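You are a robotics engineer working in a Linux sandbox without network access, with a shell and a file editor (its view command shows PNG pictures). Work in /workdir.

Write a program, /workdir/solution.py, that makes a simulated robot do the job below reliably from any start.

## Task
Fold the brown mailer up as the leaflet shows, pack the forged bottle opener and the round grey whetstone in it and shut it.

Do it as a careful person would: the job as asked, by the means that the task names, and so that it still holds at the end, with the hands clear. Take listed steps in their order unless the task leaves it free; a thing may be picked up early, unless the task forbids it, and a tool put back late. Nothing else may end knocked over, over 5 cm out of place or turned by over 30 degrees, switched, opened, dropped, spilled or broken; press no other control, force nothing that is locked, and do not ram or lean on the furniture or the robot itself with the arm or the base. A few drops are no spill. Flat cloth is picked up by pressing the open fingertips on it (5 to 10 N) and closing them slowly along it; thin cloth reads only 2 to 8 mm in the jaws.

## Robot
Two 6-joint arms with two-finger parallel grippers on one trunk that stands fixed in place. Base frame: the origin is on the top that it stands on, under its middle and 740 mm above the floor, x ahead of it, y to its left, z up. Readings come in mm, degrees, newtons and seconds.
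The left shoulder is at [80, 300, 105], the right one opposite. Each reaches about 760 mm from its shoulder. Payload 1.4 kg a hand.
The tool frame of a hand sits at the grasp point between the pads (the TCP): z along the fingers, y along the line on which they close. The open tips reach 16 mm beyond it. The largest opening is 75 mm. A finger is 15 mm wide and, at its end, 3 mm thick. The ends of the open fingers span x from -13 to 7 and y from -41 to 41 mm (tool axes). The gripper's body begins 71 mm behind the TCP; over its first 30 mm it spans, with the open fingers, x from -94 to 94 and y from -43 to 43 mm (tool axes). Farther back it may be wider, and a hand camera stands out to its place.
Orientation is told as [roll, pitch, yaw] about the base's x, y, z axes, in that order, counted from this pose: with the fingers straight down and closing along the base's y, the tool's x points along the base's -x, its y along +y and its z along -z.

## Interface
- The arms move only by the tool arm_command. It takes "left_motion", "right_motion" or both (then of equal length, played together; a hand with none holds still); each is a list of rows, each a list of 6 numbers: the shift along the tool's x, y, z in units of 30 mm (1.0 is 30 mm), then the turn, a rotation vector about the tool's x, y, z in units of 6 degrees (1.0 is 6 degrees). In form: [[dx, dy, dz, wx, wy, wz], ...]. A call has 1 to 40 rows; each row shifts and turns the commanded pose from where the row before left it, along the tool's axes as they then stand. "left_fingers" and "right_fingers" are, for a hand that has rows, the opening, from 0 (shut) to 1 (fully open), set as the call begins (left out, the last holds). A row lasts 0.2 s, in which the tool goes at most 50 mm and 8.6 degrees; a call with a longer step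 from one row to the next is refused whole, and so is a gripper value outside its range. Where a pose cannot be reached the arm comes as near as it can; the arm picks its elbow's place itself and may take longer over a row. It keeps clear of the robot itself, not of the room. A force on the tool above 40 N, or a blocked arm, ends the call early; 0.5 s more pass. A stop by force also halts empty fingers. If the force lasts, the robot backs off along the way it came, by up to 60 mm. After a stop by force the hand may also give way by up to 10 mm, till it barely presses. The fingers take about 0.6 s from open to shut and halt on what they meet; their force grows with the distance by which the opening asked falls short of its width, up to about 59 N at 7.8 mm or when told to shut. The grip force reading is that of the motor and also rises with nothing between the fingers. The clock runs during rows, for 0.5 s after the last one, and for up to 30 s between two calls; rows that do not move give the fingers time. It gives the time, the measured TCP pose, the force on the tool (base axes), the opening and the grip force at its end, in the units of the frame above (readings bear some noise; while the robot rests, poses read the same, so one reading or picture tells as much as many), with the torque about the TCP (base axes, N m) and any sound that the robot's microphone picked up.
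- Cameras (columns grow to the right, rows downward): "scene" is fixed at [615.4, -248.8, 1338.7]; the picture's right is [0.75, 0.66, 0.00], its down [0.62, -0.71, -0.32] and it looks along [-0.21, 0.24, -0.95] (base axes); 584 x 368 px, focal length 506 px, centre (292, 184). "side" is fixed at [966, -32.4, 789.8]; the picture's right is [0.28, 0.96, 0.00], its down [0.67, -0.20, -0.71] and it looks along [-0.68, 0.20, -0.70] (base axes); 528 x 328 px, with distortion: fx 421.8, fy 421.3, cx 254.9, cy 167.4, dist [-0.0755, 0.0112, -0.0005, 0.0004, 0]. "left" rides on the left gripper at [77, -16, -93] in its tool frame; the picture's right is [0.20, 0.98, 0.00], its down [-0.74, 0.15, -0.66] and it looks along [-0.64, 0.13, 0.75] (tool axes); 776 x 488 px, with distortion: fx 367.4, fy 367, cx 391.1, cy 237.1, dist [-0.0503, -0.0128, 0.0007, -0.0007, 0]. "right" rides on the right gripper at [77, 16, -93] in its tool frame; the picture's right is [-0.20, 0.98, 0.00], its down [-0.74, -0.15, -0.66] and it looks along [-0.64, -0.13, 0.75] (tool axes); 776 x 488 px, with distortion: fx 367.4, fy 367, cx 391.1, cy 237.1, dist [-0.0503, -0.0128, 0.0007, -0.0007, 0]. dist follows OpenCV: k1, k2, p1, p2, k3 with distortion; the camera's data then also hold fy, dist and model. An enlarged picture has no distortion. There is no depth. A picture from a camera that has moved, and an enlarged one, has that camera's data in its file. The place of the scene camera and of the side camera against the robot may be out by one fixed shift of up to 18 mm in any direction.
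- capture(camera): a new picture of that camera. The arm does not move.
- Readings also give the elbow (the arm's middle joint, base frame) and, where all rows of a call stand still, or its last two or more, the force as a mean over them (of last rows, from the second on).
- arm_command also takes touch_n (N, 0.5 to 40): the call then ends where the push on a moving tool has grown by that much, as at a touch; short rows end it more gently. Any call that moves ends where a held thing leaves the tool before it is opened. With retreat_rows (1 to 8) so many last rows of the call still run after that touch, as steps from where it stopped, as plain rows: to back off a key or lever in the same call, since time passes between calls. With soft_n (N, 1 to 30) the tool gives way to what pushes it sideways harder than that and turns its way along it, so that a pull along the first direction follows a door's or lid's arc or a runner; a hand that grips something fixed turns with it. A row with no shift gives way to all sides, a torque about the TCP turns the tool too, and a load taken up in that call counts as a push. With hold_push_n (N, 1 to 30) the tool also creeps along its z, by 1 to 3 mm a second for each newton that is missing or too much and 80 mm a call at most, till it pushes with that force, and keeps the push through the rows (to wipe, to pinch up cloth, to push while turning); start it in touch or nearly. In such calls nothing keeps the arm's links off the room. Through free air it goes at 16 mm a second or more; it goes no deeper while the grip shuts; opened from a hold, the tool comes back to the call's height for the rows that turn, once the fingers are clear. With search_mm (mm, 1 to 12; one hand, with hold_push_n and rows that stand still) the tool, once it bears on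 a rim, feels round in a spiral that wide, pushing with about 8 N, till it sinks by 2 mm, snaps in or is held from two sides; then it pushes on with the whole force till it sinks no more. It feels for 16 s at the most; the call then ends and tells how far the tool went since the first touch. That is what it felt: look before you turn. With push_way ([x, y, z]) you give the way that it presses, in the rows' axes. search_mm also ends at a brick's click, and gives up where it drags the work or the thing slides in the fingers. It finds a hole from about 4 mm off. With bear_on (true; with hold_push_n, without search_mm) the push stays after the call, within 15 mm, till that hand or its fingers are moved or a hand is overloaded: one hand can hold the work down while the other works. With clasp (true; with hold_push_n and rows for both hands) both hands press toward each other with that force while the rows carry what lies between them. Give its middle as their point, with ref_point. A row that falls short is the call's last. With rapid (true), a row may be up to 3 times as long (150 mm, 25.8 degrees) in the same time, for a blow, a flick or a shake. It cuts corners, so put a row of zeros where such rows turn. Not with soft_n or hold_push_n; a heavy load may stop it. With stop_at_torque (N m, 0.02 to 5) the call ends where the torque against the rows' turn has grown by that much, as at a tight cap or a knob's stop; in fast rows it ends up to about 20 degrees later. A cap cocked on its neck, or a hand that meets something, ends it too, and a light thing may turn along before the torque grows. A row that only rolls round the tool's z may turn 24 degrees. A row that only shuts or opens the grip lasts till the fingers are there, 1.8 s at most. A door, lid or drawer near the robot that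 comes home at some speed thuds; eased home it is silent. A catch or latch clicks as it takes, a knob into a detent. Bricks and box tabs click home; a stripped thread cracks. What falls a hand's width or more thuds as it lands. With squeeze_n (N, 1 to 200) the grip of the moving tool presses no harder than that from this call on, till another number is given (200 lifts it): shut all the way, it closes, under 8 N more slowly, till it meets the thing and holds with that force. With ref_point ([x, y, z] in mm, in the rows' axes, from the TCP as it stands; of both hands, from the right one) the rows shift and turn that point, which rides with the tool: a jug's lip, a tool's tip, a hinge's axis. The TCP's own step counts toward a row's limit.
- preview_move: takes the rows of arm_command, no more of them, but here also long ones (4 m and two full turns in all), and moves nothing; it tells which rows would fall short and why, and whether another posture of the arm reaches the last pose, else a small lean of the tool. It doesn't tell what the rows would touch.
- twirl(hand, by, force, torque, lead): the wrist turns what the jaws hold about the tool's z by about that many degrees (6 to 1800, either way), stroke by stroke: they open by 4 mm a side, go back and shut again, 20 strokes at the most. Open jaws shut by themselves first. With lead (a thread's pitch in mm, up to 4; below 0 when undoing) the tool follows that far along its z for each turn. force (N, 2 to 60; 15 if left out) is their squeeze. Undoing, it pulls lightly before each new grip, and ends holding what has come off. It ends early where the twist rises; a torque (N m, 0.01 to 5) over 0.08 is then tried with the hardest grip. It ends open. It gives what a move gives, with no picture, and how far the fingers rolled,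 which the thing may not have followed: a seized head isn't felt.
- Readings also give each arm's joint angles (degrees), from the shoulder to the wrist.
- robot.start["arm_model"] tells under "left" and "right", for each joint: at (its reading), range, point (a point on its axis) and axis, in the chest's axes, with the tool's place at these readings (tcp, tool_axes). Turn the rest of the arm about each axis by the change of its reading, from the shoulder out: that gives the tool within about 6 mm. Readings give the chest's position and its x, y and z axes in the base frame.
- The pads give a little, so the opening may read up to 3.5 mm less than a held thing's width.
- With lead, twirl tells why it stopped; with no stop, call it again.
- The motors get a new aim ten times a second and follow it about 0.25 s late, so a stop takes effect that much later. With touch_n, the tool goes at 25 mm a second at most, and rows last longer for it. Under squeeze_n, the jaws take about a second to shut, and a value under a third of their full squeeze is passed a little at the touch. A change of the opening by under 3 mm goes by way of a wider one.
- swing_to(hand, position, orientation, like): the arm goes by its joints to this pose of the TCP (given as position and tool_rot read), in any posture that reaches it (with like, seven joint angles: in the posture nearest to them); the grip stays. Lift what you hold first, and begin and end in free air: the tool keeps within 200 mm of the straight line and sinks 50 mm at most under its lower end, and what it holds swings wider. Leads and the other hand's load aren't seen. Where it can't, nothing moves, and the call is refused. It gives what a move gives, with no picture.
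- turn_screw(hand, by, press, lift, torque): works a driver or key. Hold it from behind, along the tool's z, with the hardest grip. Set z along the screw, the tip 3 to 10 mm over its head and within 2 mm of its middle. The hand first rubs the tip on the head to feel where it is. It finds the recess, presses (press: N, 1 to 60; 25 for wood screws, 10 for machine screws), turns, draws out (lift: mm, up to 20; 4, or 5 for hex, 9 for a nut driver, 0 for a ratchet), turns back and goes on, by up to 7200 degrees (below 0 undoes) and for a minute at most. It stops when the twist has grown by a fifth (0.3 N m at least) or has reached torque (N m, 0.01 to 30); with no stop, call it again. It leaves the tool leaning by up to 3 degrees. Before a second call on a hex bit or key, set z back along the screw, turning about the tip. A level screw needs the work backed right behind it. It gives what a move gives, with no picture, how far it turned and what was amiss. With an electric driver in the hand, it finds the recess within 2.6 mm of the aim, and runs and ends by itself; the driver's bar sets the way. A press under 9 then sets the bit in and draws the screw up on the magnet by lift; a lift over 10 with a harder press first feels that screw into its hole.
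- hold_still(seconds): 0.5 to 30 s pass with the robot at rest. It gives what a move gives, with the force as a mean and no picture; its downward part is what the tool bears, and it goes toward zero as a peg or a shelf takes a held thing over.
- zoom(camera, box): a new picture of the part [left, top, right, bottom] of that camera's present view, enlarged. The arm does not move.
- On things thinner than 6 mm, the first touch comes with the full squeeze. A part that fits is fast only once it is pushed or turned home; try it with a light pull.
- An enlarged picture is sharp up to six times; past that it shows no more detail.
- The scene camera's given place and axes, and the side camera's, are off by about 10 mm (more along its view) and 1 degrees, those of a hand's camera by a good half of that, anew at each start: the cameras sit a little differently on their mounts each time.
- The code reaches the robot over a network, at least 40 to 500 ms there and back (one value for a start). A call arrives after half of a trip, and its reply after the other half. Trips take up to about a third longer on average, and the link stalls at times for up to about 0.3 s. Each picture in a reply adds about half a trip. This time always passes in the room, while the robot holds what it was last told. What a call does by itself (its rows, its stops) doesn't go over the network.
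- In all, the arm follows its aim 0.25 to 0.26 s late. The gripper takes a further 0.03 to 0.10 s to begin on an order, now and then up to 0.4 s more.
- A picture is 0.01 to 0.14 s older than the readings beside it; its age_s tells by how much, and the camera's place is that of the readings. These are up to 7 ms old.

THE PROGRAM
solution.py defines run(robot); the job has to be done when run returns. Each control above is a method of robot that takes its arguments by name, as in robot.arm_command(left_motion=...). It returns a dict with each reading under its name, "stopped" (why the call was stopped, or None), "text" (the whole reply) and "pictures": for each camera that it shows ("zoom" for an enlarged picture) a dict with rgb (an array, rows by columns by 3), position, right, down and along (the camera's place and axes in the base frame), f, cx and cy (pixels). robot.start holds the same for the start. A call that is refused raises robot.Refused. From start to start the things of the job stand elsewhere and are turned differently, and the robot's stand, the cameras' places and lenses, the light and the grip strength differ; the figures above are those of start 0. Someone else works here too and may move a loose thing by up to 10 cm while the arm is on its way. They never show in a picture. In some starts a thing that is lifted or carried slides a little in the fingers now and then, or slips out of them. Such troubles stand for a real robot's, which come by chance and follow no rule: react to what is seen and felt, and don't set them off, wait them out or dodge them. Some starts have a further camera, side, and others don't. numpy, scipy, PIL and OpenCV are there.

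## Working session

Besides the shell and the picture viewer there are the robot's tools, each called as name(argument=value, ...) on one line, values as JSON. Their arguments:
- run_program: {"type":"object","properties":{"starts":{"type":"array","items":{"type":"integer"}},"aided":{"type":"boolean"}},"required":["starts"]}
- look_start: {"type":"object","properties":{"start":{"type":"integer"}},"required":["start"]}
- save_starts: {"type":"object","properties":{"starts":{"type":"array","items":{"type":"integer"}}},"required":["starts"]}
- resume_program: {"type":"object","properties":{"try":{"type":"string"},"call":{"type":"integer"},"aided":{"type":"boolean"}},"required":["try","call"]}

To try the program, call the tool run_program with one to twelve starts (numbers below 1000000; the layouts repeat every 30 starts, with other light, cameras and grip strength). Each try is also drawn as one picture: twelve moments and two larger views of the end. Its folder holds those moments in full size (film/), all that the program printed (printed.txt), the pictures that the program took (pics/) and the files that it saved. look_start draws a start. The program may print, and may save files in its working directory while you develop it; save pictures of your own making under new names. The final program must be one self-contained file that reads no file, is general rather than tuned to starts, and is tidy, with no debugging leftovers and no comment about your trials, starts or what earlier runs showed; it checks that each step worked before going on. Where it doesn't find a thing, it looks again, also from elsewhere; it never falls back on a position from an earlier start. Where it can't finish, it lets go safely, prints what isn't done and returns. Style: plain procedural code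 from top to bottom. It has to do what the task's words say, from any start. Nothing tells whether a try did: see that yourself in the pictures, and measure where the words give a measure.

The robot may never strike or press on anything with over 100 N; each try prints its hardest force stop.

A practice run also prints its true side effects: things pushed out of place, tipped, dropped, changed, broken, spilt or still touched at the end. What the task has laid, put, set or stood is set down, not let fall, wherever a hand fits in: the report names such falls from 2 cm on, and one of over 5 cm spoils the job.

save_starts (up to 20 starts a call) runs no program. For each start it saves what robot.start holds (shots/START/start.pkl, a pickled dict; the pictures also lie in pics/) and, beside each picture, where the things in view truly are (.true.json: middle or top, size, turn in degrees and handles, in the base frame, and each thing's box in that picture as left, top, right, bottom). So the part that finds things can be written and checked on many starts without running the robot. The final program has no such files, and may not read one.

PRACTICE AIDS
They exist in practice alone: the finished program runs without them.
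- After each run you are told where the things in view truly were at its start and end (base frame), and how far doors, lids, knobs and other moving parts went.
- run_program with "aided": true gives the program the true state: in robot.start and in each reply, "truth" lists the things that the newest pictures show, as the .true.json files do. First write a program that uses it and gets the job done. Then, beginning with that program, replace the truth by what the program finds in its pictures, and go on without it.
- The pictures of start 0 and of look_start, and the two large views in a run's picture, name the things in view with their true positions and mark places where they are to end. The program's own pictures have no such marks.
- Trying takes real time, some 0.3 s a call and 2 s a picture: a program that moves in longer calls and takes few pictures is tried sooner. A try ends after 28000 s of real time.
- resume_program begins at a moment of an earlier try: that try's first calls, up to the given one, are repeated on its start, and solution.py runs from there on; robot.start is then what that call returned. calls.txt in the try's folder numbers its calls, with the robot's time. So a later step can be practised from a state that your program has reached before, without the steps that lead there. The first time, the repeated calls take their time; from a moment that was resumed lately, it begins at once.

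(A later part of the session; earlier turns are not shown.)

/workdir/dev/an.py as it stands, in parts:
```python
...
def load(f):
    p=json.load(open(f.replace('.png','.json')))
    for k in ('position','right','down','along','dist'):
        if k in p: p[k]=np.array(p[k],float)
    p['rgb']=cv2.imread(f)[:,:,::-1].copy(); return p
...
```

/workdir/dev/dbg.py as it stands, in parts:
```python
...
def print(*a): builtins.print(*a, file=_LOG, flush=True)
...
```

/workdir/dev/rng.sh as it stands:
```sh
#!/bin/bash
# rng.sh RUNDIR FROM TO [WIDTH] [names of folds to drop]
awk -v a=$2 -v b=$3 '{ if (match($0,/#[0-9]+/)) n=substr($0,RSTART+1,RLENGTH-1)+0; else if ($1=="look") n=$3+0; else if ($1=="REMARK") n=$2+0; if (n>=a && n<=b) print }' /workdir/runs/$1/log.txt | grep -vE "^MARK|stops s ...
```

View /workdir/runs/061_start24/fit_291.jpg

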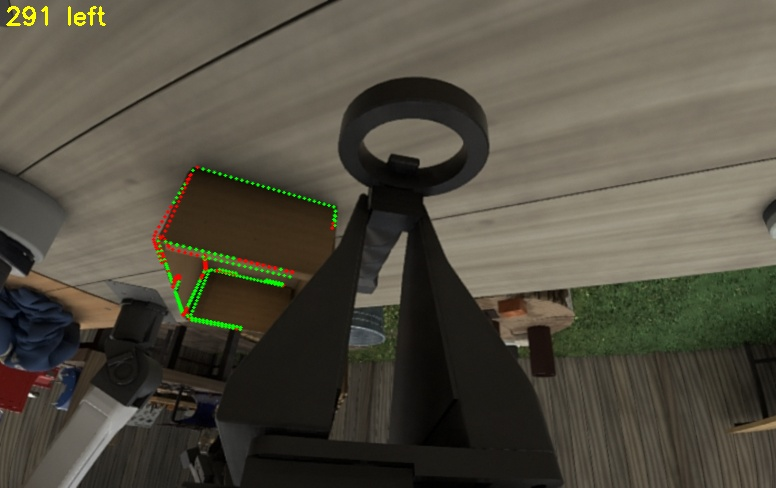

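```bash
cd /workdir; for s in 21 27; do echo == $s; dev/rng.sh 061_start$s 380 440 200 'outer|top|inner|fe|be' | head -60; done; cat dev/lid.sh; cat dev/sim.py
```

```text
== 21
DONE fold_wings #384 | [201 4 -91] wing-=92 wing+=92
 look left 386 309 0.68 [197.6 3.5 -90.2] 
 look right 389 367 0.76 [192.6 5.4 -91.6] back=85(1) lid=-2(1) tuck=-1(2)
over #389 R [128 11 212] w34 off [0 -1 -3] | [201 4 -91] front=87 back=85 wing-=92 wing+=92 
astride #390 R [45 72 181] w34 off [0 -1 1] | [201 4 -91] front=87 back=85 wing-=92 wing+=92 
bent #392 R [44 18 161] w2 off [-1 -2 -1] | [198 2 -93] front=87 wing-=92 lid=14 wing+=92 tuck=73
 look right 397 82 0.73 [192.1 5.2 -91.9] back=89(2) lid=1(3) tuck=43(4)
above #397 R [32 58 219] w0 off [0 1 0] | [196 1 -94] front=87 back=90 wing-=92 wing+=92 tuck=39
100 #398 R [30 -2 166] w0 off [-5 5 16] | [196 1 -94] front=87 back=91 wing-=92 lid=15 wing+=92 tuck=61
swept 115 #399 R [31 13 159] w0 off [-4 9 15] | [196 1 -94] front=87 back=91 wing-=92 lid=19 wing+=92 tuck=41
swept 130 #400 R [32 27 160] w0 off [-3 11 21] | [196 1 -94] front=87 back=91 wing-=92 lid=12 wing+=92 tuck=40
dwelt #401 R [32 27 160] w0 off [-3 11 21] | [196 2 -94] front=87 back=91 wing-=92 lid=12 wing+=92 tuck=40
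 look right 403 FAILED
tuck #403 R [125 -11 209] w0 off [0 -1 4] | [173 -4 -107] front=87 back=91 wing-=92 lid=7 wing+=92 tuck=39
DONE fold_tuck #404 | [173 -4 -107] front=87 back=91 wing-=92 lid=6 wing+=92 tuck=39
 look left 406 423 0.68 [189.3 2. -100.1] back=90(1) lid=5(1) tuck=68(6)
 look right 407 201 0.56 [182.6 0.8 -101.3] back=92(1) lid=7(1) tuck=68(2)
over #407 R [77 44 206] w22 off [-1 0 -1] | [173 -4 -107] wing-=92 lid=6 wing+=92 tuck=39
lid 6 #409 R [2 37 164] w22 off [2 -1 0] | [173 -4 -107] front=87 back=91 wing-=92 lid=12 wing+=92 tuck=41
lid 15 #410 R [1 26 161] w22 off [1 4 3] | [173 -4 -107] front=87 back=91 wing-=92 lid=17 wing+=92 tuck=40
lid 23 #411 R [-1 12 155] w22 off [-1 4 4] | [173 -4 -107] front=87 back=91 wing-=92 lid=26 wing+=92 tuck=40
lid 32 #412 R [-2 -2 146] w22 off [-2 3 5] | [173 -4 -107] front=87 back=91 wing-=92 lid=35 wing+=92 tuck=40
lid 41 #413 R [-4 -15 136] w22 off [-4 2 5] | [173 -4 -107] front=87 back=91 wing-=92 lid=44 wing+=92 tuck=40
lid 50 #414 R [-4 -26 124] w22 off [-4 1 5] | [173 -4 -107] front=87 back=91 wing-=92 lid=54 wing+=92 tuck=40
 look left 416 FAILED
backed #417 L [5 60 43] w0 off [0 1 1] | [173 -4 -107] front=87 back=91 wing-=92 lid=54 wing+=92 tuck=40
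wide #419 R [2 -39 111] w72 off [2 -3 1] | [173 -4 -107] front=87 back=91 wing-=92 lid=55 wing+=92 tuck=45
pinch #420 R [2 -40 107] w60 off [2 -10 1] | [174 -4 -107] front=87 back=91 wing-=92 lid=56 wing+=92 tuck=54
pinch #421 R [1 -40 105] w52 off [1 -15 2] | [175 -4 -107] front=87 back=91 wing-=92 lid=57 wing+=92 tuck=60
pinch #422 R [1 -40 104] w45 off [1 -19 2] | [175 -5 -107] front=87 back=91 wing-=92 lid=58 wing+=92 tuck=66
pinch #423 R [1 -39 104] w38 off [1 -21 2] | [176 -5 -106] front=87 back=91 wing-=92 lid=59 wing+=92 tuck=71
pinch #424 R [0 -37 98] w30 off [0 -23 -3] | [180 -5 -106] front=87 back=91 wing-=92 lid=64 wing+=92 tuck=69
lid 58 #425 R [-1 -41 91] w30 off [-1 -21 -3] | [180 -5 -106] front=87 back=91 wing-=92 lid=70 wing+=92 tuck=62
lid 65 #426 R [-1 -43 84] w30 off [-1 -19 -3] | [180 -5 -106] front=87 back=91 wing-=92 lid=74 wing+=92 tuck=56
lid 72 #427 R [-1 -44 75] w30 off [-1 -16 -3] | [180 -5 -106] front=87 back=91 wing-=92 lid=80 wing+=92 tuck=51
opened #428 R [4 -52 66] w70 off [4 -6 -6] | [180 -6 -106] front=87 back=91 wing-=92 lid=80 wing+=92 tuck=45
lid 78 3 #430 R [4 -53 61] w70 off [4 -5 -3] | [180 -6 -106] front=87 back=91 wing-=92 lid=84 wing+=92 tuck=40
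lid 84 3 #431 R [4 -53 59] w70 off [4 -3 1] | [180 -6 -106] front=87 back=91 wing-=92 lid=85 wing+=92 tuck=40
lid 90 3 #432 R [4 -52 57] w70 off [4 -2 8] | [180 -5 -106] front=87 back=91 wing-=92 lid=85 wing+=92 tuck=42
 REMARK 433 ["right hand out of reach, approached as far as the arm can: row 1 (row 1: the arm would meet the robot's body; short by 3.0 mm and 1.0 degrees)"]

 ~~~~~~~~^^
 File "solution.py", line 1902, in close_lid
 ~~~~~~~~^^^
 File "solution.py", line 1843, in shut_lid
 ~~~~^^^^^^^^^^^^^^^^^^^^^^^^^^^^^^^^^^^^^^^^^^^^^^
 File "solution.py", line 479, in move
 ~~~~^^^^^^^^^^^^^^^^^^^^^^^^^^^^^^^^^^^^^^^^^^^^^^^^^^^^^^^^^^^^^^^^^^^^^^^^^^^^^^^^^^^^^^^^^^^^^^^^^^^^^^^^^^^
 File "solution.py", line 472, in play
<run_path>.Stuck: a move was stopped: out of reach

== 27
DONE fold_wings #382 | [227 -6 -92] wing+=92 wing-=91
 look left 384 278 0.65 [223.9 -0.5 -89.5] 
 look right 387 348 0.81 [219.5 0.5 -90.8] back=88(1) lid=-5(1) tuck=-1(1)
over #387 R [132 13 209] w34 off [5 1 -4] | [227 -6 -92] front=87 back=86 wing+=92 wing-=91 
astride #388 R [49 68 183] w34 off [4 -1 2] | [227 -6 -92] front=87 back=86 wing+=92 wing-=91 
bent #390 R [47 18 159] w2 off [2 -1 -4] | [224 -8 -94] wing+=92 lid=13 wing-=91 tuck=74
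 look right 395 106 0.83 [219.9 0.6 -90.8] back=90(2) lid=2(3) tuck=39(3)
above #395 R [37 61 218] w0 off [5 1 -2] | [220 -7 -94] front=87 back=90 wing+=92 wing-=91 tuck=39
100 #396 R [33 2 166] w0 off [-2 10 16] | [220 -7 -94] front=87 wing+=92 lid=16 wing-=91 tuck=55
swept 115 #397 R [35 15 160] w0 off [0 12 16] | [220 -7 -94] front=87 wing+=92 lid=17 wing-=91 tuck=41
swept 130 #398 R [36 31 161] w0 off [1 15 22] | [220 -7 -94] front=87 back=91 wing+=92 lid=10 wing-=91 tuck=43
dwelt #399 R [36 31 161] w0 off [1 15 22] | [220 -7 -94] front=87 back=91 wing+=92 lid=10 wing-=91 tuck=43
 look right 401 FAILED
tuck #401 R [130 -8 205] w0 off [5 2 0] | [188 -4 -108] front=87 back=91 wing+=92 lid=5 wing-=91 tuck=40
DONE fold_tuck #402 | [188 -4 -108] front=87 back=91 wing+=92 lid=5 wing-=91 tuck=40
 look left 404 FAILED
 look right 405 FAILED
over #405 R [93 11 201] w22 off [3 1 -4] | [188 -4 -108] wing+=92 lid=5 wing-=91 tuck=40
lid 1 #407 R [8 47 159] w22 off [8 -1 -6] | [188 -4 -108] back=91 wing+=92 lid=5 wing-=91 tuck=40
lid 11 #408 R [8 29 155] w22 off [8 -1 -6] | [188 -4 -108] back=91 wing+=92 lid=5 wing-=91 tuck=40
lid 20 #409 R [7 15 150] w22 off [7 2 -4] | [188 -4 -108] back=91 wing+=92 lid=7 wing-=91 tuck=39
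lid 30 #410 R [5 6 143] w22 off [5 8 -1] | [188 -4 -108] front=87 back=91 wing+=92 lid=14 wing-=91 tuck=39
lid 40 #411 R [6 -9 130] w22 off [6 7 -2] | [166 1 -107] front=87 back=91 wing+=92 lid=10 wing-=91 tuck=39
lid 50 #412 R [5 -22 119] w22 off [5 5 0] | [154 4 -106] front=87 back=91 wing+=92 lid=13 wing-=91 tuck=39
 look left 414 FAILED
backed #415 L [2 60 42] w0 off [-3 1 0] | [154 4 -106] back=91 wing+=92 lid=13 wing-=91 tuck=39
wide #417 R [6 -33 106] w71 off [6 3 -5] | [115 9 -106] back=91 wing+=92 lid=11 wing-=91 tuck=39
pinch #418 R [7 -28 103] w60 off [7 2 -3] | [115 9 -106] back=91 wing+=92 lid=9 wing-=91 tuck=39
pinch #419 R [7 -23 102] w53 off [7 2 -1] | [115 9 -106] back=91 wing+=92 lid=9 wing-=91 tuck=39
pinch #420 R [8 -18 101] w43 off [8 3 -1] | [115 9 -106] back=91 wing+=92 lid=8 wing-=91 tuck=39
pinch #421 R [8 -15 101] w37 off [8 3 -1] | [115 9 -106] back=91 wing+=92 lid=8 wing-=91 tuck=39
pinch #422 R [8 -10 101] w31 off [8 4 0] | [115 9 -106] back=91 wing+=92 lid=7 wing-=91 tuck=39
lid 58 #423 R [5 -14 97] w31 off [5 6 3] | [115 9 -106] back=91 wing+=92 lid=11 wing-=91 tuck=39
lid 65 #424 R [4 -17 92] w31 off [4 7 6] | [115 9 -106] back=91 wing+=92 lid=15 wing-=91 tuck=39
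lid 72 #425 R [1 -20 84] w31 off [1 7 6] | [115 9 -106] back=91 wing+=92 lid=19 wing-=91 tuck=38
opened #426 R [3 -32 79] w69 off [3 14 8] | [112 8 -107] back=91 wing+=92 lid=38 wing-=91 tuck=38
lid 78 3 #428 R [3 -33 79] w69 off [3 16 15] | [112 8 -107] back=91 wing+=92 lid=40 wing-=91 tuck=38
lid 84 3 #429 R [2 -31 77] w69 off [2 19 20] | [112 8 -107] back=91 wing+=92 lid=42 wing-=91 tuck=38
lid 90 3 #430 R [0 -28 74] w69 off [0 22 24] | [112 8 -107] back=91 wing+=92 lid=44 wing-=91 tuck=38
lid 90 6 #431 R [0 -28 73] w68 off [0 22 23] | [112 8 -107] back=91 wing+=92 lid=44 wing-=91 tuck=38
 look left 434 FAILED
free #434 R [124 -8 146] w70 off [4 2 -4] | [112 8 -107] wing+=92 lid=25 wing-=91 tuck=38
 look left 436 FAILED
free #436 R [124 -7 147] w70 off [4 3 -3] | [112 8 -107] wing+=92 lid=25 wing-=91 tuck=38
DONE close_lid #436 | [112 8 -107] wing+=92 lid=25 wing-=91 tuck=38
#!/bin/bash
# lid.sh EXPERIMENT [x y yaw] [folds]: replica from a finished tray
e=$1; shift; cd /workdir; python3 dev/build.py $e; python3 dev/sim.py ${1:-238} ${2:-0} ${3:--90} front=90 back=90 front_ear=90 back_ear=90 outer=90 top=90 inner=90 "${@:4}" | sed -E 's/ ~?(outer|top|inner|fe|be|front|back).?=[-0-9]+//g' | grep -v "SIM click" | cut -c1-220
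"""My own rough replica (measured sizes, guessed card law) for checking motions: sim.py [x y yaw] [fold=deg ...]"""
import sys,os,time,pickle,numpy as np,cv2,mujoco
from scipy.spatial.transform import Rotation as Ro
from scipy.spatial import ConvexHull
os.chdir('/workdir/tmp'); G={}
exec(compile(open(os.environ.get('SOL','/workdir/solution.py')).read(),'solution','exec'),G)
PANELS,NAMES,SIDE,FINGER,forward,inverse=[G[k] for k in('PANELS','NAMES','SIDE','FINGER','forward','inverse')]
sys.path.insert(0,'/workdir/dev'); import selfc; MARGIN=selfc.make(G)
R0=np.diag([-1.,1,-1]); MU=float(os.environ.get('MU',1.2)); KC=float(os.environ.get('KC',.7)); MT=float(os.environ.get('MT',.33))
def f(v): return ' '.join('%.6g'%x for x in np.ravel(v))
def bx(x0,x1,y0,y1,z0,z1): return np.array([(x,y,z) for x in(x0,x1) for y in(y0,y1) for z in(z0,z1)],float)
def cyl(a,b,r,n=10):
    a,b=np.array(a,float),np.array(b,float); d=(b-a)/np.linalg.norm(b-a); u=np.cross(d,[.3,.5,.8]); u/=np.linalg.norm(u); v=np.cross(d,u)
    return np.array([p+r*(np.cos(t)*u+np.sin(t)*v) for p in(a,b) for t in np.arange(n)*2*np.pi/n])
GEO={}; assets=[]
def geom(name,P,col,extra=''):
    GEO[name]=(P,col); assets.append(f'<mesh name="{name}" vertex="{f(P/1000)}"/>'); return f'<geom name="{name}" type="mesh" mesh="{name}" {extra}/>'
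def inert(m,p=(0,0,0),i=1e-3): return f'<inertial mass="{m}" pos="{f(p)}" diaginertia="{i} {i} {i}"/>'
def arm(h):
    s=SIDE[h]; c=(90,90,100) if s>0 else (110,90,70); E=f'contype="{2 if s>0 else 4}" conaffinity="{13 if s>0 else 11}" priority="1" friction="{MU} .005 .0001"'
    fl=np.radians([.33,.75,.5,.33,.5,.5])*[80,80,80,10,10,10]; dm=[5,5,5,1,1,1]
    J=lambda i,ax:f'<joint name="{h}{i}" axis="{f(ax)}" damping="{dm[i]}" frictionloss="{fl[i]}" armature="{.03 if i<3 else .005}" solreffriction=".004 1" solimpfriction=".99 .999 .001"/>'
    fo=252.24*np.array([-np.sin(np.radians(13.76)),0,np.cos(np.radians(13.76))]); fing=''
    for sd in(-1,1):
        S=G['finger_points'](0,sd); gs=''.join(geom(f'{h} finger{sd} {i}',np.r_[S[i],S[i+1]],c,E) for i in range(len(S)-1))+geom(f'{h} finger{sd} root',bx(-85,10,0,sd*26,-71,-57),c,E)
        fing+=f'<body name="{h}f{sd}" gravcomp="1">{inert(.07,i=1e-4)}<joint name="{h}f{sd}" type="slide" axis="0 {sd} 0" range="0 .0375" damping="30" armature=".3" solreflimit=".004 1"/>{gs}</body>'
    hand=geom(h+' rail',bx(-94,10,-43,43,-92,-71),c,E)+geom(h+' motor',cyl((-44,0,-90),(-44,0,-195),30),c,E)+geom(h+' camera',bx(70,104,-16*s-17,-16*s+17,-122,-86),c,E)+geom(h+' stalk',cyl((-20,0,-122),(80,-16*s,-112),9,6),c,E)
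    return f'''<body gravcomp="1" pos="{f([.06,.3*s,.105])}">{inert(.5)}{J(0,(0,0,-s))}{geom(h+' base',cyl((0,0,-100),(0,0,35),50),c,'contype="0" conaffinity="9"')}
<body gravcomp="1" pos=".02 0 0">{inert(1.4,(0,0,.13),.01)}{J(1,(0,1,0))}{geom(h+' upper',cyl((0,0,0),(0,0,290),40),(200,200,200),E)}
<body gravcomp="1" pos="0 0 .264">{inert(1,fo/2000,.006)}{J(2,(0,1,0))}{geom(h+' fore',cyl((-50,0,0),fo*1.1,33),(200,200,200),E)}
<body gravcomp="1" pos="{f(fo/1000)}">{inert(.45,(0,0,.05))}{J(3,(0,1,0))}{geom(h+' wrist',cyl((0,0,-20),(0,0,74),36),c,E)}{geom(h+' wrist motor',cyl((-100,0,74),(30,0,74),30),c,E)}
<body gravcomp="1" pos="0 0 .074">{inert(.35)}{J(4,(-s,0,0))}
<body gravcomp="1">{inert(.1)}{J(5,(0,0,-s))}<body name="{h}" gravcomp="1" pos=".0441 0 .1659">{inert(.6,(-.03,0,-.1))}{hand}{fing}</body></body></body></body></body></body></body>'''
def panel(n,origin):
    par,(px,py),(dx,dy),out=PANELS[n]; o=np.array([px,py,1.5]) if par else np.array([0,0,1.5]); out=np.array(out,float)
    P=np.array([(x,y,z) for x,y in out for z in(0,3)])-o; a=ConvexHull(out).volume
    j=f'<joint name="{n}" axis="{dy} {-dx} 0" stiffness="{KC*hl(n)/1000}" damping="{.06*KC*hl(n)/1000}" armature="2e-5" frictionloss="{.12*hl(n)/1000}" range="{-5 if n=="lid" else -12} {175 if n[-4:-1] in ("ear","ing") or n=="tuck" else 140}" solreffriction=".004 1" solimpfriction=".99 .999 .001" solreflimit=".004 1"/>' if par else '<freejoint name="box"/>'
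    col=(215,165,110) if n[:3] in('bas','lid','out') else (225,140,90) if 'ear' in n or 'wing' in n else (195,170,120)
    if not par: j+='<geom name="sole" type="box" size=".0983 .054 .0016" mass="1e-4" contype="0" conaffinity="8"/>'
    return f'<body name="{n}" pos="{f((o-origin)/1000)}">{j}{geom(n,P,col,f"""mass="{a*8e-7}" contype="1" conaffinity="15" """)}'+''.join(panel(k,o) for k in NAMES if PANELS[k][0]==n)+'</body>'
def hl(n): return {'fro':190,'bac':190,'lid':175,'tuc':165,'out':105,'top':99,'inn':98,'win':92}[n[:3]] if 'ear' not in n else 53
THINGS=[('opener',bx(-66,66,-9,9,-8.5,8.5),(50,50,50)),('stone',cyl((0,0,-8.5),(0,0,8.5),27.5,14),(170,170,170))]
body=arm('left')+arm('right')+panel('base',np.zeros(3))+''.join(f'<body name="{n}" pos="{-.3} {.2*i-.1} .009"><freejoint name="{n}"/><geom type="box" size="{".066 .009 .0085" if i==0 else ".019 .019 .0085"}" mass=".001" contype="0" conaffinity="8"/>{geom(n,P,c,"""mass=".1" contype="0" conaffinity="23" """)}</body>' for i,(n,P,c) in enumerate(THINGS))
post=geom('post',cyl((10,0,4),(10,0,25),55),(60,60,90),'contype="8" conaffinity="7"')+geom('pole',cyl((10,0,25),(10,0,700),16),(60,60,90),'contype="8" conaffinity="7"')
act=''.join(f'<position name="{h}{i}" joint="{h}{i}" kp="{80 if i<3 else 10}"/>' for h in SIDE for i in range(6))+''.join(f'<position name="{h}f" joint="{h}f1" kp="30000" forcerange="-100 100"/>' for h in SIDE)
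ex=''.join(f'<exclude body1="{a}" body2="{b}"/>' for t in'+-' for a,b in(('outer'+t,'inner'+t),('base','inner'+t)))
m=mujoco.MjModel.from_xml_string(f'''<mujoco><option timestep=".002" integrator="implicitfast" cone="elliptic" impratio="10"/><default><geom friction="{MT} .005 .0001" solref=".004 1" solimp=".95 .99 .001"/></default>
<asset>{''.join(assets)}</asset><worldbody><geom name="table" type="plane" size="2 2 .1" contype="8" conaffinity="7"/>{post}{body}</worldbody><contact>{ex}</contact>
<equality>{''.join(f'<joint joint1="{h}f1" joint2="{h}f-1" solref=".004 1" solimp=".99 .999 .001"/>' for h in SIDE)}</equality><actuator>{act}</actuator></mujoco>''')
d=mujoco.MjData(m); QA={h:[m.joint(f'{h}{i}').qposadr[0] for i in range(6)] for h in SIDE}; HI=[m.joint(n).qposadr[0] for n in NAMES[1:]]
FACES={}
for n,(P,c) in GEO.items():
    H=ConvexHull(P); F={}
    for s_,e in zip(H.simplices,H.equations): F.setdefault(tuple(np.round(e,3)),set()).update(s_)
    FACES[n]=[(np.array(e[:3]),list(i)) for e,i in F.items()]
def render(eye,at,size=(400,280),span=420,label=''):
    eye,at=np.array(eye,float),np.array(at,float); a=at-eye; D=np.linalg.norm(a); a/=D; r=np.cross(a,[0,0,1]); r/=np.linalg.norm(r); M=np.stack([r,np.cross(a,r),a]); W,H=size; fo=W*D/span
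    im=np.full((H,W,3),235,np.uint8); Z=np.zeros((H,W))
    for n,(P,c) in GEO.items():
        b=m.geom(n).bodyid[0]; R=d.xmat[b].reshape(3,3); Q=(P@R.T+d.xpos[b]*1000-eye)@M.T
        if Q[:,2].min()<50: continue
        U=Q[:,:2]/Q[:,2:]*fo+[W/2,H/2]
        for nn,i in FACES[n]:
            N=M@R@nn; k=N@Q[i[0]]
            if k>=0: continue
            x0,y0=np.maximum(U[i].min(0).astype(int)-1,0); x1,y1=np.minimum(U[i].max(0).astype(int)+2,[W,H])
            if x1<=x0 or y1<=y0: continue
            mk=np.zeros((y1-y0,x1-x0),np.uint8); hull=cv2.convexHull(np.round((U[i]-[x0,y0])*16).astype(np.int32)); cv2.fillConvexPoly(mk,hull,1,8,4); cv2.polylines(mk,[hull],True,2,1,8,4)
            iz=np.minimum((N[0]*(np.arange(x0,x1)-W/2)[None]/fo+N[1]*(np.arange(y0,y1)-H/2)[:,None]/fo+N[2])/k,1/Q[i,2].min())
            ok=(mk>0)&(iz>Z[y0:y1,x0:x1]); Z[y0:y1,x0:x1][ok]=iz[ok]; sh=.65+.35*abs((R@nn)@[.3,.4,.87])
            im[y0:y1,x0:x1][ok]=(np.array(c[::-1])*sh*np.where(mk[ok]==2,.6,1)[:,None]).astype(np.uint8)
    cv2.putText(im,label,(4,16),0,.5,(0,0,200),1); return im
class Sim:
    class Refused(Exception): pass
    def __init__(s,box,folds={}):
        s.cmd={}; s.open={h:.0375 for h in SIDE}; s.sq={h:59 for h in SIDE}; f0=np.array([folds.get(n,0.) for n in NAMES[1:]]); s.rest=np.maximum(f0-7,0); s.peak=np.where(f0>0,(f0+1)/.6,0); s.shots=[]; s.latched={}; s.hits={}
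        for h in SIDE:
            q=np.array([0,24.8,75,80,90,0.]); d.qpos[QA[h]]=np.radians(q-[0,0,0,0,90,0]); s.cmd[h]=forward(h,q)
            for sd in(1,-1): d.joint(f'{h}f{sd}').qpos=.0375
        s.q={h:d.qpos[QA[h]].copy() for h in SIDE}; d.qpos[HI]=np.radians(f0)
        d.joint('box').qpos=[box[0]/1000,box[1]/1000,.0015,np.cos(np.radians(box[2]/2)),0,0,np.sin(np.radians(box[2]/2))]; mujoco.mj_forward(m,d); s.start=s.reply()
    def folds(s): return dict(zip(NAMES[1:],np.degrees(d.qpos[HI])))
    def box(s): R=d.body('base').xmat.reshape(3,3); return np.r_[d.body('base').xpos[:2]*1000,np.degrees(np.arctan2(R[1,0],R[0,0]))],np.degrees(np.arccos(min(R[2,2],1)))
    def reply(s):
        r={'time':d.time,'stopped':None,'text':'','pictures':{}}
        for h in SIDE:
            r[h+'_position']=d.body(h).xpos*1000; r[h+'_tool_rot']=Ro.from_matrix(d.body(h).xmat.reshape(3,3)@R0).as_euler('xyz',degrees=True)
            r[h+'_joint angles']=np.insert(np.degrees(d.qpos[QA[h]])+[0,0,0,0,90,0],2,0); r[h+'_width']=round(max(d.joint(h+'f1').qpos[0]*2000,0),1); r[h+'_grip_force']=0
        b,t=s.box(); F=s.folds()
        r['truth']=[{'name':'brown mailer','centre':[*b[:2],round(d.body('base').xpos[2]*1000)],'yaw':b[2],'tilt':round(t)}]+[{'name':k,'now':F[v]} for k,v in G['TN'].items()]
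        return r
    def tick(s,goal):
        for h in SIDE:
            s.q[h]+=(goal[h]-s.q[h])*.12; i=m.actuator(h+'0').id; d.ctrl[i:i+6]=s.q[h]; a=m.actuator(h+'f'); c=d.ctrl[a.id] if d.time else .0375
            d.ctrl[a.id]=c+np.clip((s.open[h] or -.004)-c,-.0012,.0012); a.forcerange=[-2*s.sq[h],100]
        th=np.degrees(d.qpos[HI]); want=.6*th-6; s.rest=np.maximum(s.rest,want*.8); s.rest+=np.maximum(want-s.rest,0)*.02/3
        s.peak=np.maximum(s.peak,th)
        for i,n in enumerate(NAMES[1:]):
            if not any(i in ii for ii in s.latched.values()): m.jnt_stiffness[m.joint(n).id]=.88*hl(n)/1000/np.radians(max(.46*s.peak[i]+7,14))
        for t in'+-':
            ii=[NAMES.index(k+t)-1 for k in('outer','top','inner')]; P=d.body('inner'+t); e=d.body('base').xmat.reshape(3,3).T@(P.xpos+P.xmat.reshape(3,3)@[float(t+'.0564'),0,0]-d.body('base').xpos)*1000
            if t not in s.latched and abs(e[0])>89 and abs(e[0])<96 and e[2]<4.5 and th[ii[2]]>40:
                s.latched[t]=ii; G['print']('   SIM click',t)
                for i in ii: m.joint(NAMES[i+1]).stiffness=5
        if len(s.latched)==2:
            s.latched['tray']=[i for i,n in enumerate(NAMES[1:]) if n[:3] not in('lid','tuc','win')]
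            for i in s.latched['tray']: j=m.joint(NAMES[i+1]); j.stiffness=20; j.damping=.3; j.armature=2e-3; m.geom(NAMES[i+1]).contype=16; m.geom(NAMES[i+1]).conaffinity=7
            m.geom('base').contype=16; m.geom('base').conaffinity=7
        for ii in s.latched.values(): s.rest[ii]=90
        m.qpos_spring[HI]=np.radians(s.rest); mujoco.mj_step(m,d,10)
        for i,c in enumerate(d.contact):
            a,b=m.geom(c.geom1).name,m.geom(c.geom2).name; ra,rb=a.startswith(('left','right')),b.startswith(('left','right'))
            if ra or rb:
                if not ra: a,b=b,a
                F=np.zeros(6); mujoco.mj_contactForce(m,d,i,F)
                if F[0]>.05: k=(a,b); s.hits[k]=max(s.hits.get(k,0),F[0])
    def run(s,T):
        goal={h:np.radians(inverse(h,*s.cmd[h])[0]-[0,0,0,0,90,0]) for h in SIDE}; old=getattr(s,'goal',goal); n=int(round(T/.02))
        for i in range(n): s.tick({h:old[h]+(goal[h]-old[h])*min((i+1)/10,1) for h in SIDE})
        s.goal=goal
    def arm_command(s,**k):
        s.hits={}; s.run(.2); worst=(99,'')
        for h in SIDE:
            if h+'_fingers' in k: s.open[h]=k[h+'_fingers']*.0375
            if 'squeeze_n' in k and h+'_motion' in k: s.sq[h]=min(k['squeeze_n'],59)
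        for i in range(len(k.get('left_motion') or k['right_motion'])):
            for h in SIDE:
                if h+'_motion' in k: r=np.array(k[h+'_motion'][i]); p,R=s.cmd[h]; s.cmd[h]=(p+R@r[:3]*30,R@Ro.from_rotvec(np.radians(r[3:]*6)).as_matrix())
            s.run(.2); worst=min(worst,MARGIN(*[inverse(h,*s.cmd[h])[0] for h in SIDE]))
        if worst[0]<15: G['print']('   SIM SELF %.0f %s'%worst)
        s.run(.7 if 'squeeze_n' not in k else 2)
        bad={f'{a}/{b}':round(float(v),1) for(a,b),v in s.hits.items() if 'finger' not in a or b.startswith(('left','right','po')) or (b=='table' and a[-1]!='0') or os.environ.get('ALL')}
        if bad: G['print']('   SIM HIT',bad)
        return s.reply()
    def hold_still(s,seconds): s.run(seconds); return s.reply()
    def preview_move(s,**k):
        for h in SIDE:
            if h+'_motion' in k:
                p,R=s.cmd[h]
                for r in np.array(k[h+'_motion']):
                    p,R=p+R@r[:3]*30,R@Ro.from_rotvec(np.radians(r[3:]*6)).as_matrix(); c=dict(s.cmd); c[h]=(p,R)
                    if MARGIN(*[inverse(g,*c[g])[0] for g in SIDE])[0]<10: return {'text':'fall short'}
        return {'text':''}
    def put(s,n,x,y,yaw): d.joint(n).qpos=[x/1000,y/1000,.009,np.cos(np.radians(yaw/2)),0,0,np.sin(np.radians(yaw/2))]; mujoco.mj_forward(m,d)
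    def thing(s,n): b=d.body('opener' if 'opener' in n else 'stone'); R=b.xmat.reshape(3,3); return np.r_[b.xpos[:2]*1000,np.degrees(np.arctan2(R[1,0],R[0,0]))],b.xpos[2]*1000
    def capture(s,camera): s.run(.2); return {'text':''}
    def shot(s,label,eye=(250,-600,450),at=(0,0,50),span=480):
        b,_=s.box(); B=G['spin']((0,0,1),b[2]); c=np.r_[b[:2],0]; s.shots.append(render(c+B@eye,c+B@at,span=span,label=str(label)))
def look(h,loose=None,**k):
    G['call']('capture',camera=h); st=G['state']; st['belief'][:3]=S.box()[0]+rng.normal(0,NOISE,3)*[1,1,.3]; F=S.folds()
    st['folds']={**st['folds'],**{n:F[n]+rng.normal(0,NOISE*2) for n in loose or {}}}; return {'good':200,'share':.8}
if __name__=='__main__':
    a=[x for x in sys.argv[1:] if '=' not in x]; NOISE=float(os.environ.get('NOISE',0)); rng=np.random.default_rng(int(os.environ.get('SEED',0)))
    F={}
    for x in sys.argv[1:]:
        if '=' in x: k,v=x.split('='); F.update({n:float(v) for n in NAMES if n==k or n[:-1]==k.replace('_',' ') or n==k.replace('_',' ')})
    S=Sim([float(x) for x in a],F); G.update(look=look,picture=lambda c:None,find_blank=lambda *a:(S.box()[0],.8),find_mount=lambda h:True,find_thing=lambda n,*a:(S.thing(n)[0],.8),shot=S.shot,BLOB=None,SIM=S,dump=lambda:0); t=time.time(); G['run'](S)
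    print(open('log.txt').read(),'sim %.0f s, real %.0f s'%(d.time,time.time()-t))
    if S.shots:
        c=3 if len(S.shots)<=9 else 4; I=S.shots+[S.shots[0]*0]*(-len(S.shots)%c); cv2.imwrite('s.png',np.vstack([np.hstack(I[i:i+c]) for i in range(0,len(I),c)]))
```

```bash
cd /workdir; cat > tmp/a.py <<'E'
import pickle,sys,numpy as np
for r,a,b in (('061_start24',283,297),('061_start2',275,290),('061_start21',285,300)):
    L=pickle.load(open(f'runs/{r}/log.pkl','rb'))
    print(r)
    for l in L:
        if a<=l[0]<=b:
            T={t['name']:t for t in l[2].get('truth') or []}
            o=[t for k,t in T.items() if 'opener' in k]; bx=T.get('brown mailer')
            print(l[0],l[1],[ (np.round(t['centre']).tolist(),t['yaw'],t.get('tilt')) for t in o], bx and (np.round(bx['centre']).tolist(),bx['yaw']), l[2].get('left_position'), l[2].get('left_tool_rot'), l[2].get('left_width'))
E
python3 tmp/a.py; ls runs/061_start24/film; sed -n 285,296p runs/061_start24/calls.txt | cut -c1-150
```

```text
061_start24
283 preview_move [([488.0, 392.0, 9.0], -172.0, 0)] ([227.0, 15.0, 2.0], -92.0) None None None
284 arm_command [([488.0, 392.0, 9.0], -172.0, 0)] ([227.0, 15.0, 2.0], -92.0) [463.8, 396.7, 74.6] [2.5, -21.4, 10.1] 40.1
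285 capture [([488.0, 392.0, 9.0], -172.0, 0)] ([227.0, 15.0, 2.0], -92.0) None None None
286 preview_move [([488.0, 392.0, 9.0], -172.0, 0)] ([227.0, 15.0, 2.0], -92.0) None None None
287 arm_command [([488.0, 392.0, 9.0], -172.0, 0)] ([227.0, 15.0, 2.0], -92.0) [466.9, 404.6, 32.4] [3.2, -29.0, 4.2] 40.1
288 arm_command [([487.0, 399.0, 9.0], -174.0, 0)] ([227.0, 15.0, 2.0], -92.0) [467.6, 400.9, 30.9] [2.7, -29.0, 4.1] 16.4
289 arm_command [([478.0, 396.0, 21.0], -174.0, 2)] ([227.0, 15.0, 2.0], -92.0) [459.9, 398.3, 45.6] [2.2, -27.0, 4.5] 16.4
290 arm_command [([288.0, 233.0, 85.0], 97.0, 5)] ([227.0, 15.0, 2.0], -92.0) [287.9, 246.3, 106.1] [4.0, -21.6, -85.4] 16.4
291 capture [([288.0, 233.0, 85.0], 97.0, 5)] ([227.0, 15.0, 2.0], -92.0) None None None
292 preview_move [([288.0, 233.0, 85.0], 97.0, 5)] ([227.0, 15.0, 2.0], -92.0) None None None
293 arm_command [([207.0, 37.0, 49.0], 67.0, 19)] ([239.0, -115.0, 2.0], -67.0) [204.1, 29.9, 73.5] [0.8, -10.4, -113.0] 16.4
294 arm_command [([216.0, 42.0, 9.0], 71.0, 0)] ([209.0, -148.0, 54.0], -62.0) [213.1, 37.8, 28.7] [1.6, -10.1, -111.7] 16.4
295 arm_command [([211.0, 37.0, 9.0], 69.0, 0)] ([209.0, -151.0, 54.0], -60.0) [207.9, 31.1, 29.0] [1.6, -11.2, -113.8] 16.4
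296 arm_command [([210.0, 37.0, 9.0], 69.0, 0)] ([208.0, -155.0, 54.0], -59.0) [206.8, 24.2, 32.3] [1.8, -12.6, -114.2] 25.6
297 arm_command [([210.0, 37.0, 9.0], 69.0, 0)] ([208.0, -155.0, 54.0], -59.0) [208.3, 22.7, 77.2] [3.0, -13.2, -114.1] 25.6
061_start2
275 arm_command [([485.0, 409.0, 9.0], -170.0, 0)] ([249.0, 9.0, 2.0], -92.0) [483.4, 411.6, 22.9] [-1.7, -28.1, 13.7] 16.5
276 arm_command [([479.0, 407.0, 21.0], -170.0, 2)] ([249.0, 9.0, 2.0], -92.0) [477.9, 409.1, 36.5] [-1.9, -25.9, 14.1] 16.5
277 arm_command [([305.0, 240.0, 91.0], 98.0, 4)] ([249.0, 9.0, 2.0], -92.0) [303.5, 240.9, 102.8] [1.3, -23.1, -79.4] 16.5
278 capture [([305.0, 240.0, 91.0], 98.0, 4)] ([249.0, 9.0, 2.0], -92.0) None None None
279 preview_move [([305.0, 240.0, 91.0], 98.0, 4)] ([249.0, 9.0, 2.0], -92.0) None None None
280 arm_command [([240.0, 30.0, 47.0], 74.0, 7)] ([249.0, 9.0, 2.0], -92.0) [232.4, 24.0, 60.8] [7.8, -25.8, -106.1] 16.5
281 arm_command [([241.0, 25.0, 14.0], 74.0, 8)] ([249.0, 9.0, 2.0], -92.0) [234.2, 20.8, 26.8] [8.8, -27.1, -106.7] 16.5
282 arm_command [([242.0, 25.0, 12.0], 74.0, 0)] ([248.0, 9.0, 2.0], -92.0) [236.8, 18.3, 28.6] [9.7, -27.5, -107.3] 25.5
283 arm_command [([242.0, 25.0, 12.0], 74.0, 0)] ([248.0, 9.0, 2.0], -92.0) [235.4, 20.0, 65.3] [9.4, -27.3, -107.2] 25.5
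284 arm_command [([242.0, 25.0, 12.0], 74.0, 0)] ([248.0, 9.0, 2.0], -92.0) [299.6, 233.2, 101.7] [0.9, -23.6, -79.7] 25.5
285 arm_command [([242.0, 25.0, 12.0], 74.0, 0)] ([248.0, 9.0, 2.0], -92.0) [266.9, 257.7, 139.3] [-2.8, -23.6, -68.8] 25.5
286 arm_command [([242.0, 25.0, 12.0], 74.0, 0)] ([248.0, 9.0, 2.0], -92.0) [299.5, 231.2, 101.3] [0.8, -23.0, -79.6] 25.5
287 arm_command [([242.0, 25.0, 12.0], 74.0, 0)] ([248.0, 9.0, 2.0], -92.0) [300.2, 231.4, 104.1] [1.3, -23.6, -79.3] 74.5
288 preview_move [([242.0, 25.0, 12.0], 74.0, 0)] ([248.0, 9.0, 2.0], -92.0) None None None
289 arm_command [([242.0, 25.0, 12.0], 74.0, 0)] ([248.0, 9.0, 2.0], -92.0) [581.6, 346.4, 61.0] [-1.5, -18.5, 8.7] 74.5
290 capture [([242.0, 25.0, 12.0], 74.0, 0)] ([248.0, 9.0, 2.0], -92.0) None None None
061_start21
285 preview_move [([47.0, -572.0, 9.0], -84.0, 0)] ([222.0, 7.0, 2.0], -91.0) None None None
286 arm_command [([47.0, -572.0, 9.0], -84.0, 0)] ([222.0, 7.0, 2.0], -91.0) [245.7, 266.0, 142.5] [-2.4, -22.9, -72.1] 19.8
287 arm_command [([43.0, -572.0, 9.0], -82.0, 0)] ([222.0, 7.0, 2.0], -91.0) [245.8, 266.0, 142.6] [-2.4, -22.9, -72.1] 19.8
288 arm_command [([45.0, -567.0, 30.0], -81.0, 1)] ([222.0, 7.0, 2.0], -91.0) [245.8, 266.0, 142.7] [-2.4, -22.9, -72.1] 19.8
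289 arm_command [([270.0, -239.0, 97.0], 78.0, 3)] ([222.0, 7.0, 2.0], -91.0) [246.0, 266.1, 142.9] [-2.3, -23.0, -72.1] 19.8
290 capture [([270.0, -239.0, 97.0], 78.0, 3)] ([222.0, 7.0, 2.0], -91.0) None None None
291 preview_move [([270.0, -239.0, 97.0], 78.0, 3)] ([222.0, 7.0, 2.0], -91.0) None None None
292 arm_command [([208.0, 24.0, 50.0], 75.0, 7)] ([222.0, 7.0, 2.0], -91.0) [246.3, 266.0, 143.1] [-2.3, -23.0, -72.1] 19.8
293 arm_command [([212.0, 33.0, 16.0], 75.0, 4)] ([222.0, 7.0, 2.0], -91.0) [246.3, 266.0, 143.2] [-2.3, -23.0, -72.1] 19.8
294 arm_command [([212.0, 32.0, 12.0], 75.0, 0)] ([222.0, 7.0, 2.0], -91.0) [246.4, 266.1, 143.2] [-2.3, -23.0, -72.1] 19.8
295 arm_command [([212.0, 32.0, 12.0], 75.0, 0)] ([222.0, 7.0, 2.0], -91.0) [246.4, 266.0, 143.2] [-2.3, -23.0, -72.1] 19.8
296 arm_command [([212.0, 32.0, 12.0], 75.0, 0)] ([222.0, 7.0, 2.0], -91.0) [246.5, 266.1, 143.3] [-2.3, -23.0, -72.1] 19.8
297 arm_command [([212.0, 32.0, 12.0], 75.0, 0)] ([222.0, 7.0, 2.0], -91.0) [246.5, 266.1, 143.4] [-2.3, -23.0, -72.1] 19.8
298 arm_command [([212.0, 32.0, 12.0], 75.0, 0)] ([222.0, 7.0, 2.0], -91.0) [246.5, 266.1, 143.4] [-2.3, -23.0, -72.1] 19.8
299 arm_command [([212.0, 32.0, 12.0], 75.0, 0)] ([222.0, 7.0, 2.0], -91.0) [246.5, 266.1, 143.4] [-2.3, -23.0, -72.1] 19.8
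300 preview_move [([212.0, 32.0, 12.0], 75.0, 0)] ([222.0, 7.0, 2.0], -91.0) None None None
00_0s.png
01_38s.png
02_67s.png
03_91s.png
04_111s.png
05_161s.png
06_291s.png
07_405s.png
08_533s.png
09_625s.png
10_735s.png
11_835s.png
285 523.4 s capture
286 523.6 s preview_move
287 525.2 s arm_command
288 526.4 s arm_command
289 527.6 s arm_command
290 532.5 s arm_command
291 532.6 s capture
292 533.7 s preview_move
293 537.5 s arm_command
294 539.7 s arm_command
295 541.0 s arm_command
296 542.2 s arm_command
```

```bash
cd /workdir; dev/rng.sh 061_start2 304 430 170 'outer|top|inner|fe|be' | grep -vE "^swept (65|80|100|120|135)|^behind|^pinch" | sed -E 's/ wing[-+]=9[0-9]//g' | head -70; echo; dev/rng.sh 061_start28 358 380 170 'outer|top|inner|fe|be|wing'
```

```text
DONE pack_things #304 | [248 9 -92]
 look right 306 652 0.74 [237.8 8. -92.2] back=85(1) lid=0(1) wing+=1(1)
 look left 307 615 0.69 [239.8 8.4 -92.4] back=86(1) lid=1(1) wing-=-2(1)
astride #308 L [-122 61 122] w40 off [-2 -1 1] R [118 61 121] w40 off [-2 0 -1] | [248 9 -92]
gripped #309 L [-120 62 119] w10 off [0 0 -2] R [118 61 121] w11 off [-2 0 -1] | [248 9 -92] 
bent #311 L [-121 62 123] w2 off [-1 0 -2] R [83 26 125] w2 off [3 -4 -2] | [249 12 -95] 3.0 1 wing+=102 tuck=-7
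bent #313 L [-82 28 126] w2 off [-2 -2 -1] R [113 39 125] w2 off [1 -1 -2] | [248 8 -93] 3.0 1 wing+=40 wing-=104 tuck=-8
 look right 317 578 0.68 [242.2 9.9 -92.4] back=86(1) lid=0(1) wing+=49(1)
 look left 318 548 0.65 [242.2 9.9 -92.5] back=86(1) lid=-0(1) wing-=51(1)
wings #318 | [247 8 -93] wing+=44 wing-=45
 look left 320 378 0.63 [241.8 11. -92.3] front=89(0)
holding #323 L [-41 -55 31] w2 off [-3 -2 -2] | [246 9 -93] wing+=44 back=86 front=89 wing-=45
 look right 327 658 0.68 [239. 5.7 -93.3] back=86(1) lid=-0(1) wing+=48(1)
beside #327 R [185 -9 149] w0 off [1 0 0] | [246 5 -93] wing+=44 back=86 front=90 wing-=45
swept 37 #329 R [120 31 118] w0 off [0 -5 0] | [246 5 -93] wing+=46 back=86 front=90
swept 150 #335 R [61 47 121] w0 off [3 3 -1] | [246 5 -93] wing+=155 front=90 lid=-3 
swept 162 #336 R [59 55 120] w0 off [5 3 -1] | [246 5 -93] wing+=159 front=90 lid=-3 
dwelt #337 R [59 55 119] w0 off [5 4 -1] | [246 6 -93] wing+=159 front=90 lid=-3 
 look right 340 664 0.71 [238.4 6.2 -93.3] lid=-5(1)(1) wing-=44(3)
wing #340 R [188 -13 147] w0 off [2 2 -2] | [246 6 -93] back=84 front=90 wing-=46
 look right 347 430 0.67 [234. 4.8 -93.8] front=90(0)
holding #350 R [42 -53 32] w2 off [4 -1 -2] | [241 6 -93] back=84 front=89 wing-=46
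 look left 354 546 0.62 [229.8 6.1 -92.8] back=84(1) lid=-4(1) wing-=44(1)
beside #354 L [-181 -9 153] w0 off [-2 -1 1] | [241 6 -93] back=84 front=89 wing-=46
swept 34 #356 L [-121 32 120] w0 off [0 -8 2] | [241 6 -93] back=84 front=89 wing-=50
swept 150 #362 L [-57 46 124] w0 off [0 0 2] | [241 6 -93] front=89 lid=-3 wing-=145 
swept 162 #363 L [-53 54 123] w0 off [0 0 2] | [241 6 -93] front=89 lid=-4 wing-=154 
dwelt #364 L [-53 54 123] w0 off [0 0 2] | [241 5 -93] front=89 lid=-4 wing-=154 
 look left 367 563 0.61 [230. 5.3 -92.7] lid=-5(1)(2)(1)
wing #367 L [-187 -14 149] w0 off [-1 2 -1] | [241 5 -93] back=84 front=89
DONE fold_wings #372 | [235 6 -94]
 look left 374 273 0.55 [226.3 2.6 -93.4] 
 look right 377 411 0.73 [222.4 5.2 -94.8] back=85(1) lid=-4(1) tuck=-0(2)
over #377 R [130 11 210] w34 off [0 0 -3] | [235 6 -94] back=84 front=89 
astride #378 R [45 80 180] w34 off [0 1 0] | [235 6 -94] back=84 front=89 
bent #380 R [46 20 161] w2 off [1 1 -2] | [231 4 -96] back=90 front=89 lid=12 tuck=74
 look right 385 134 0.90 [222.4 5.4 -95.2] back=89(2) lid=0(3) tuck=40(1)
above #385 R [26 64 219] w0 off [-1 2 -1] | [229 4 -97] back=90 front=89 tuck=40
100 #386 R [35 -5 162] w0 off [0 2 12] | [229 4 -97] back=91 front=89 lid=11 tuck=81
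swept 115 #387 R [36 6 154] w0 off [1 3 10] | [229 4 -97] back=91 front=89 lid=5 tuck=103
swept 130 #388 R [37 22 151] w0 off [2 6 12] | [229 4 -97] back=90 front=89 tuck=117
dwelt #389 R [37 22 151] w0 off [2 6 12] | [229 4 -97] back=90 front=89 tuck=118
 look right 391 434 0.77 [220.8 6.3 -95.8] back=91(1) lid=1(1) tuck=69(1)
tuck #391 R [128 -4 206] w0 off [0 3 1] | [229 4 -97] back=90 front=89 lid=3 tuck=69
DONE fold_tuck #392 | [229 4 -96] back=90 front=89 lid=3 tuck=69
 look left 394 488 0.58 [218.3 5.1 -95.1] back=91(1) lid=-1(2) tuck=65(1)
 look right 395 357 0.72 [217.8 4.7 -95.5] back=93(1) lid=-1(1) tuck=69(1)
over #395 R [90 10 206] w22 off [0 1 0] | [229 4 -96] lid=3 tuck=69
lid 0 #397 R [2 49 169] w22 off [2 -3 3] | [229 4 -96] back=90 tuck=88
lid 9 #398 R [1 36 165] w22 off [1 2 3] | [229 4 -96] back=90 front=89 lid=7 tuck=93
lid 19 #399 R [1 19 159] w22 off [1 4 4] | [229 4 -96] back=91 front=89 lid=15 tuck=93
lid 29 #400 R [1 3 151] w22 off [1 4 6] | [229 4 -96] back=91 front=89 lid=25 tuck=90
lid 39 #401 R [1 -14 138] w22 off [1 1 6] | [229 4 -96] back=91 front=89 lid=39 tuck=80
lid 50 #402 R [0 -26 122] w22 off [0 0 2] | [229 4 -96] back=91 front=89 lid=51 tuck=78
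 look left 404 FAILED
backed #405 L [5 60 44] w0 off [0 1 2] | [229 4 -96] back=91 front=89 lid=51 tuck=78
wide #407 R [1 -29 113] w72 off [1 6 2] | [229 4 -96] back=91 front=89 lid=47 tuck=69
 REMARK 412 ['stopped in row 2 (right hand): the held thing left the tool; the commanded pose is now the measured one']
lid 58 #414 R [2 -20 97] w31 off [2 0 3] | [229 4 -96] back=91 front=89 lid=57 tuck=117
lid 65 #415 R [2 -25 88] w31 off [2 -1 2] | [229 4 -96] back=91 front=89 lid=66 tuck=112
lid 72 #416 R [2 -28 79] w31 off [2 -1 1] | [229 4 -96] back=91 front=89 lid=73 tuck=108
opened #417 R [3 -44 68] w70 off [3 3 -4] | [228 4 -97] back=91 front=89 lid=75 tuck=101
lid 78 3 #419 R [3 -45 61] w70 off [3 3 -3] | [228 4 -97] back=91 front=89 lid=80 tuck=98
lid 84 3 #420 R [3 -47 53] w70 off [3 3 -4] | [228 4 -97] back=91 front=89 lid=87 tuck=92
lid 90 3 #421 R [3 -47 49] w70 off [3 4 -1] | [228 4 -97] back=91 front=89 lid=91 tuck=88
lid 90 6 #422 R [3 -48 48] w70 off [3 3 -2] | [228 4 -97] back=91 front=89 lid=91 tuck=88
 look left 425 385 0.70 [217. 4. -95.4] lid=90(1)
free #425 R [119 -10 150] w70 off [-1 0 0] | [228 4 -97] lid=91
 look left 427 391 0.69 [216.9 3.9 -95.4] lid=90(1)
free #427 R [119 -9 152] w70 off [-1 1 2] | [228 4 -97] lid=91

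DONE fold_wings #358 | [219 2 -92]
 look left 360 320 0.67 [212.5 1.2 -91.4] 
 look right 363 342 0.75 [210.7 2. -92.2] back=87(1) lid=-6(1) tuck=-1(1)
over #363 R [126 9 213] w34 off [0 1 -4] | [219 2 -92] front=90 back=84 
astride #364 R [46 74 186] w34 off [1 1 5] | [219 2 -92] front=90 back=84 
bent #366 R [44 20 161] w2 off [-1 1 -2] | [217 1 -93] front=90 lid=13 tuck=74
 look right 371 87 0.91 [211. 2.2 -92.3] back=90(2) lid=2(3) tuck=40(3)
above #371 R [34 60 217] w0 off [0 1 -3] | [215 1 -94] front=90 back=91 tuck=40
100 #372 R [33 -6 163] w0 off [-2 2 13] | [215 1 -94] front=90 back=91 lid=12 tuck=78
swept 115 #373 R [34 6 158] w0 off [-1 3 13] | [215 1 -94] front=90 back=91 lid=5 tuck=97
swept 130 #374 R [35 21 151] w0 off [0 5 12] | [215 1 -94] front=90 back=91 tuck=116
dwelt #375 R [35 21 151] w0 off [0 5 12] | [215 1 -94] front=90 back=91 tuck=116
 look right 377 214 0.49 [210. 2.6 -92.6] back=90(1) lid=3(2) tuck=69(1)
tuck #377 R [125 -4 209] w0 off [0 0 2] | [215 1 -94] front=90 back=91 lid=3 tuck=68
DONE fold_tuck #378 | [215 1 -94] front=90 back=91 lid=3 tuck=68
 look left 380 479 0.55 [209.5 2.2 -92.7] back=91(1) lid=0(1) tuck=67(1)
```

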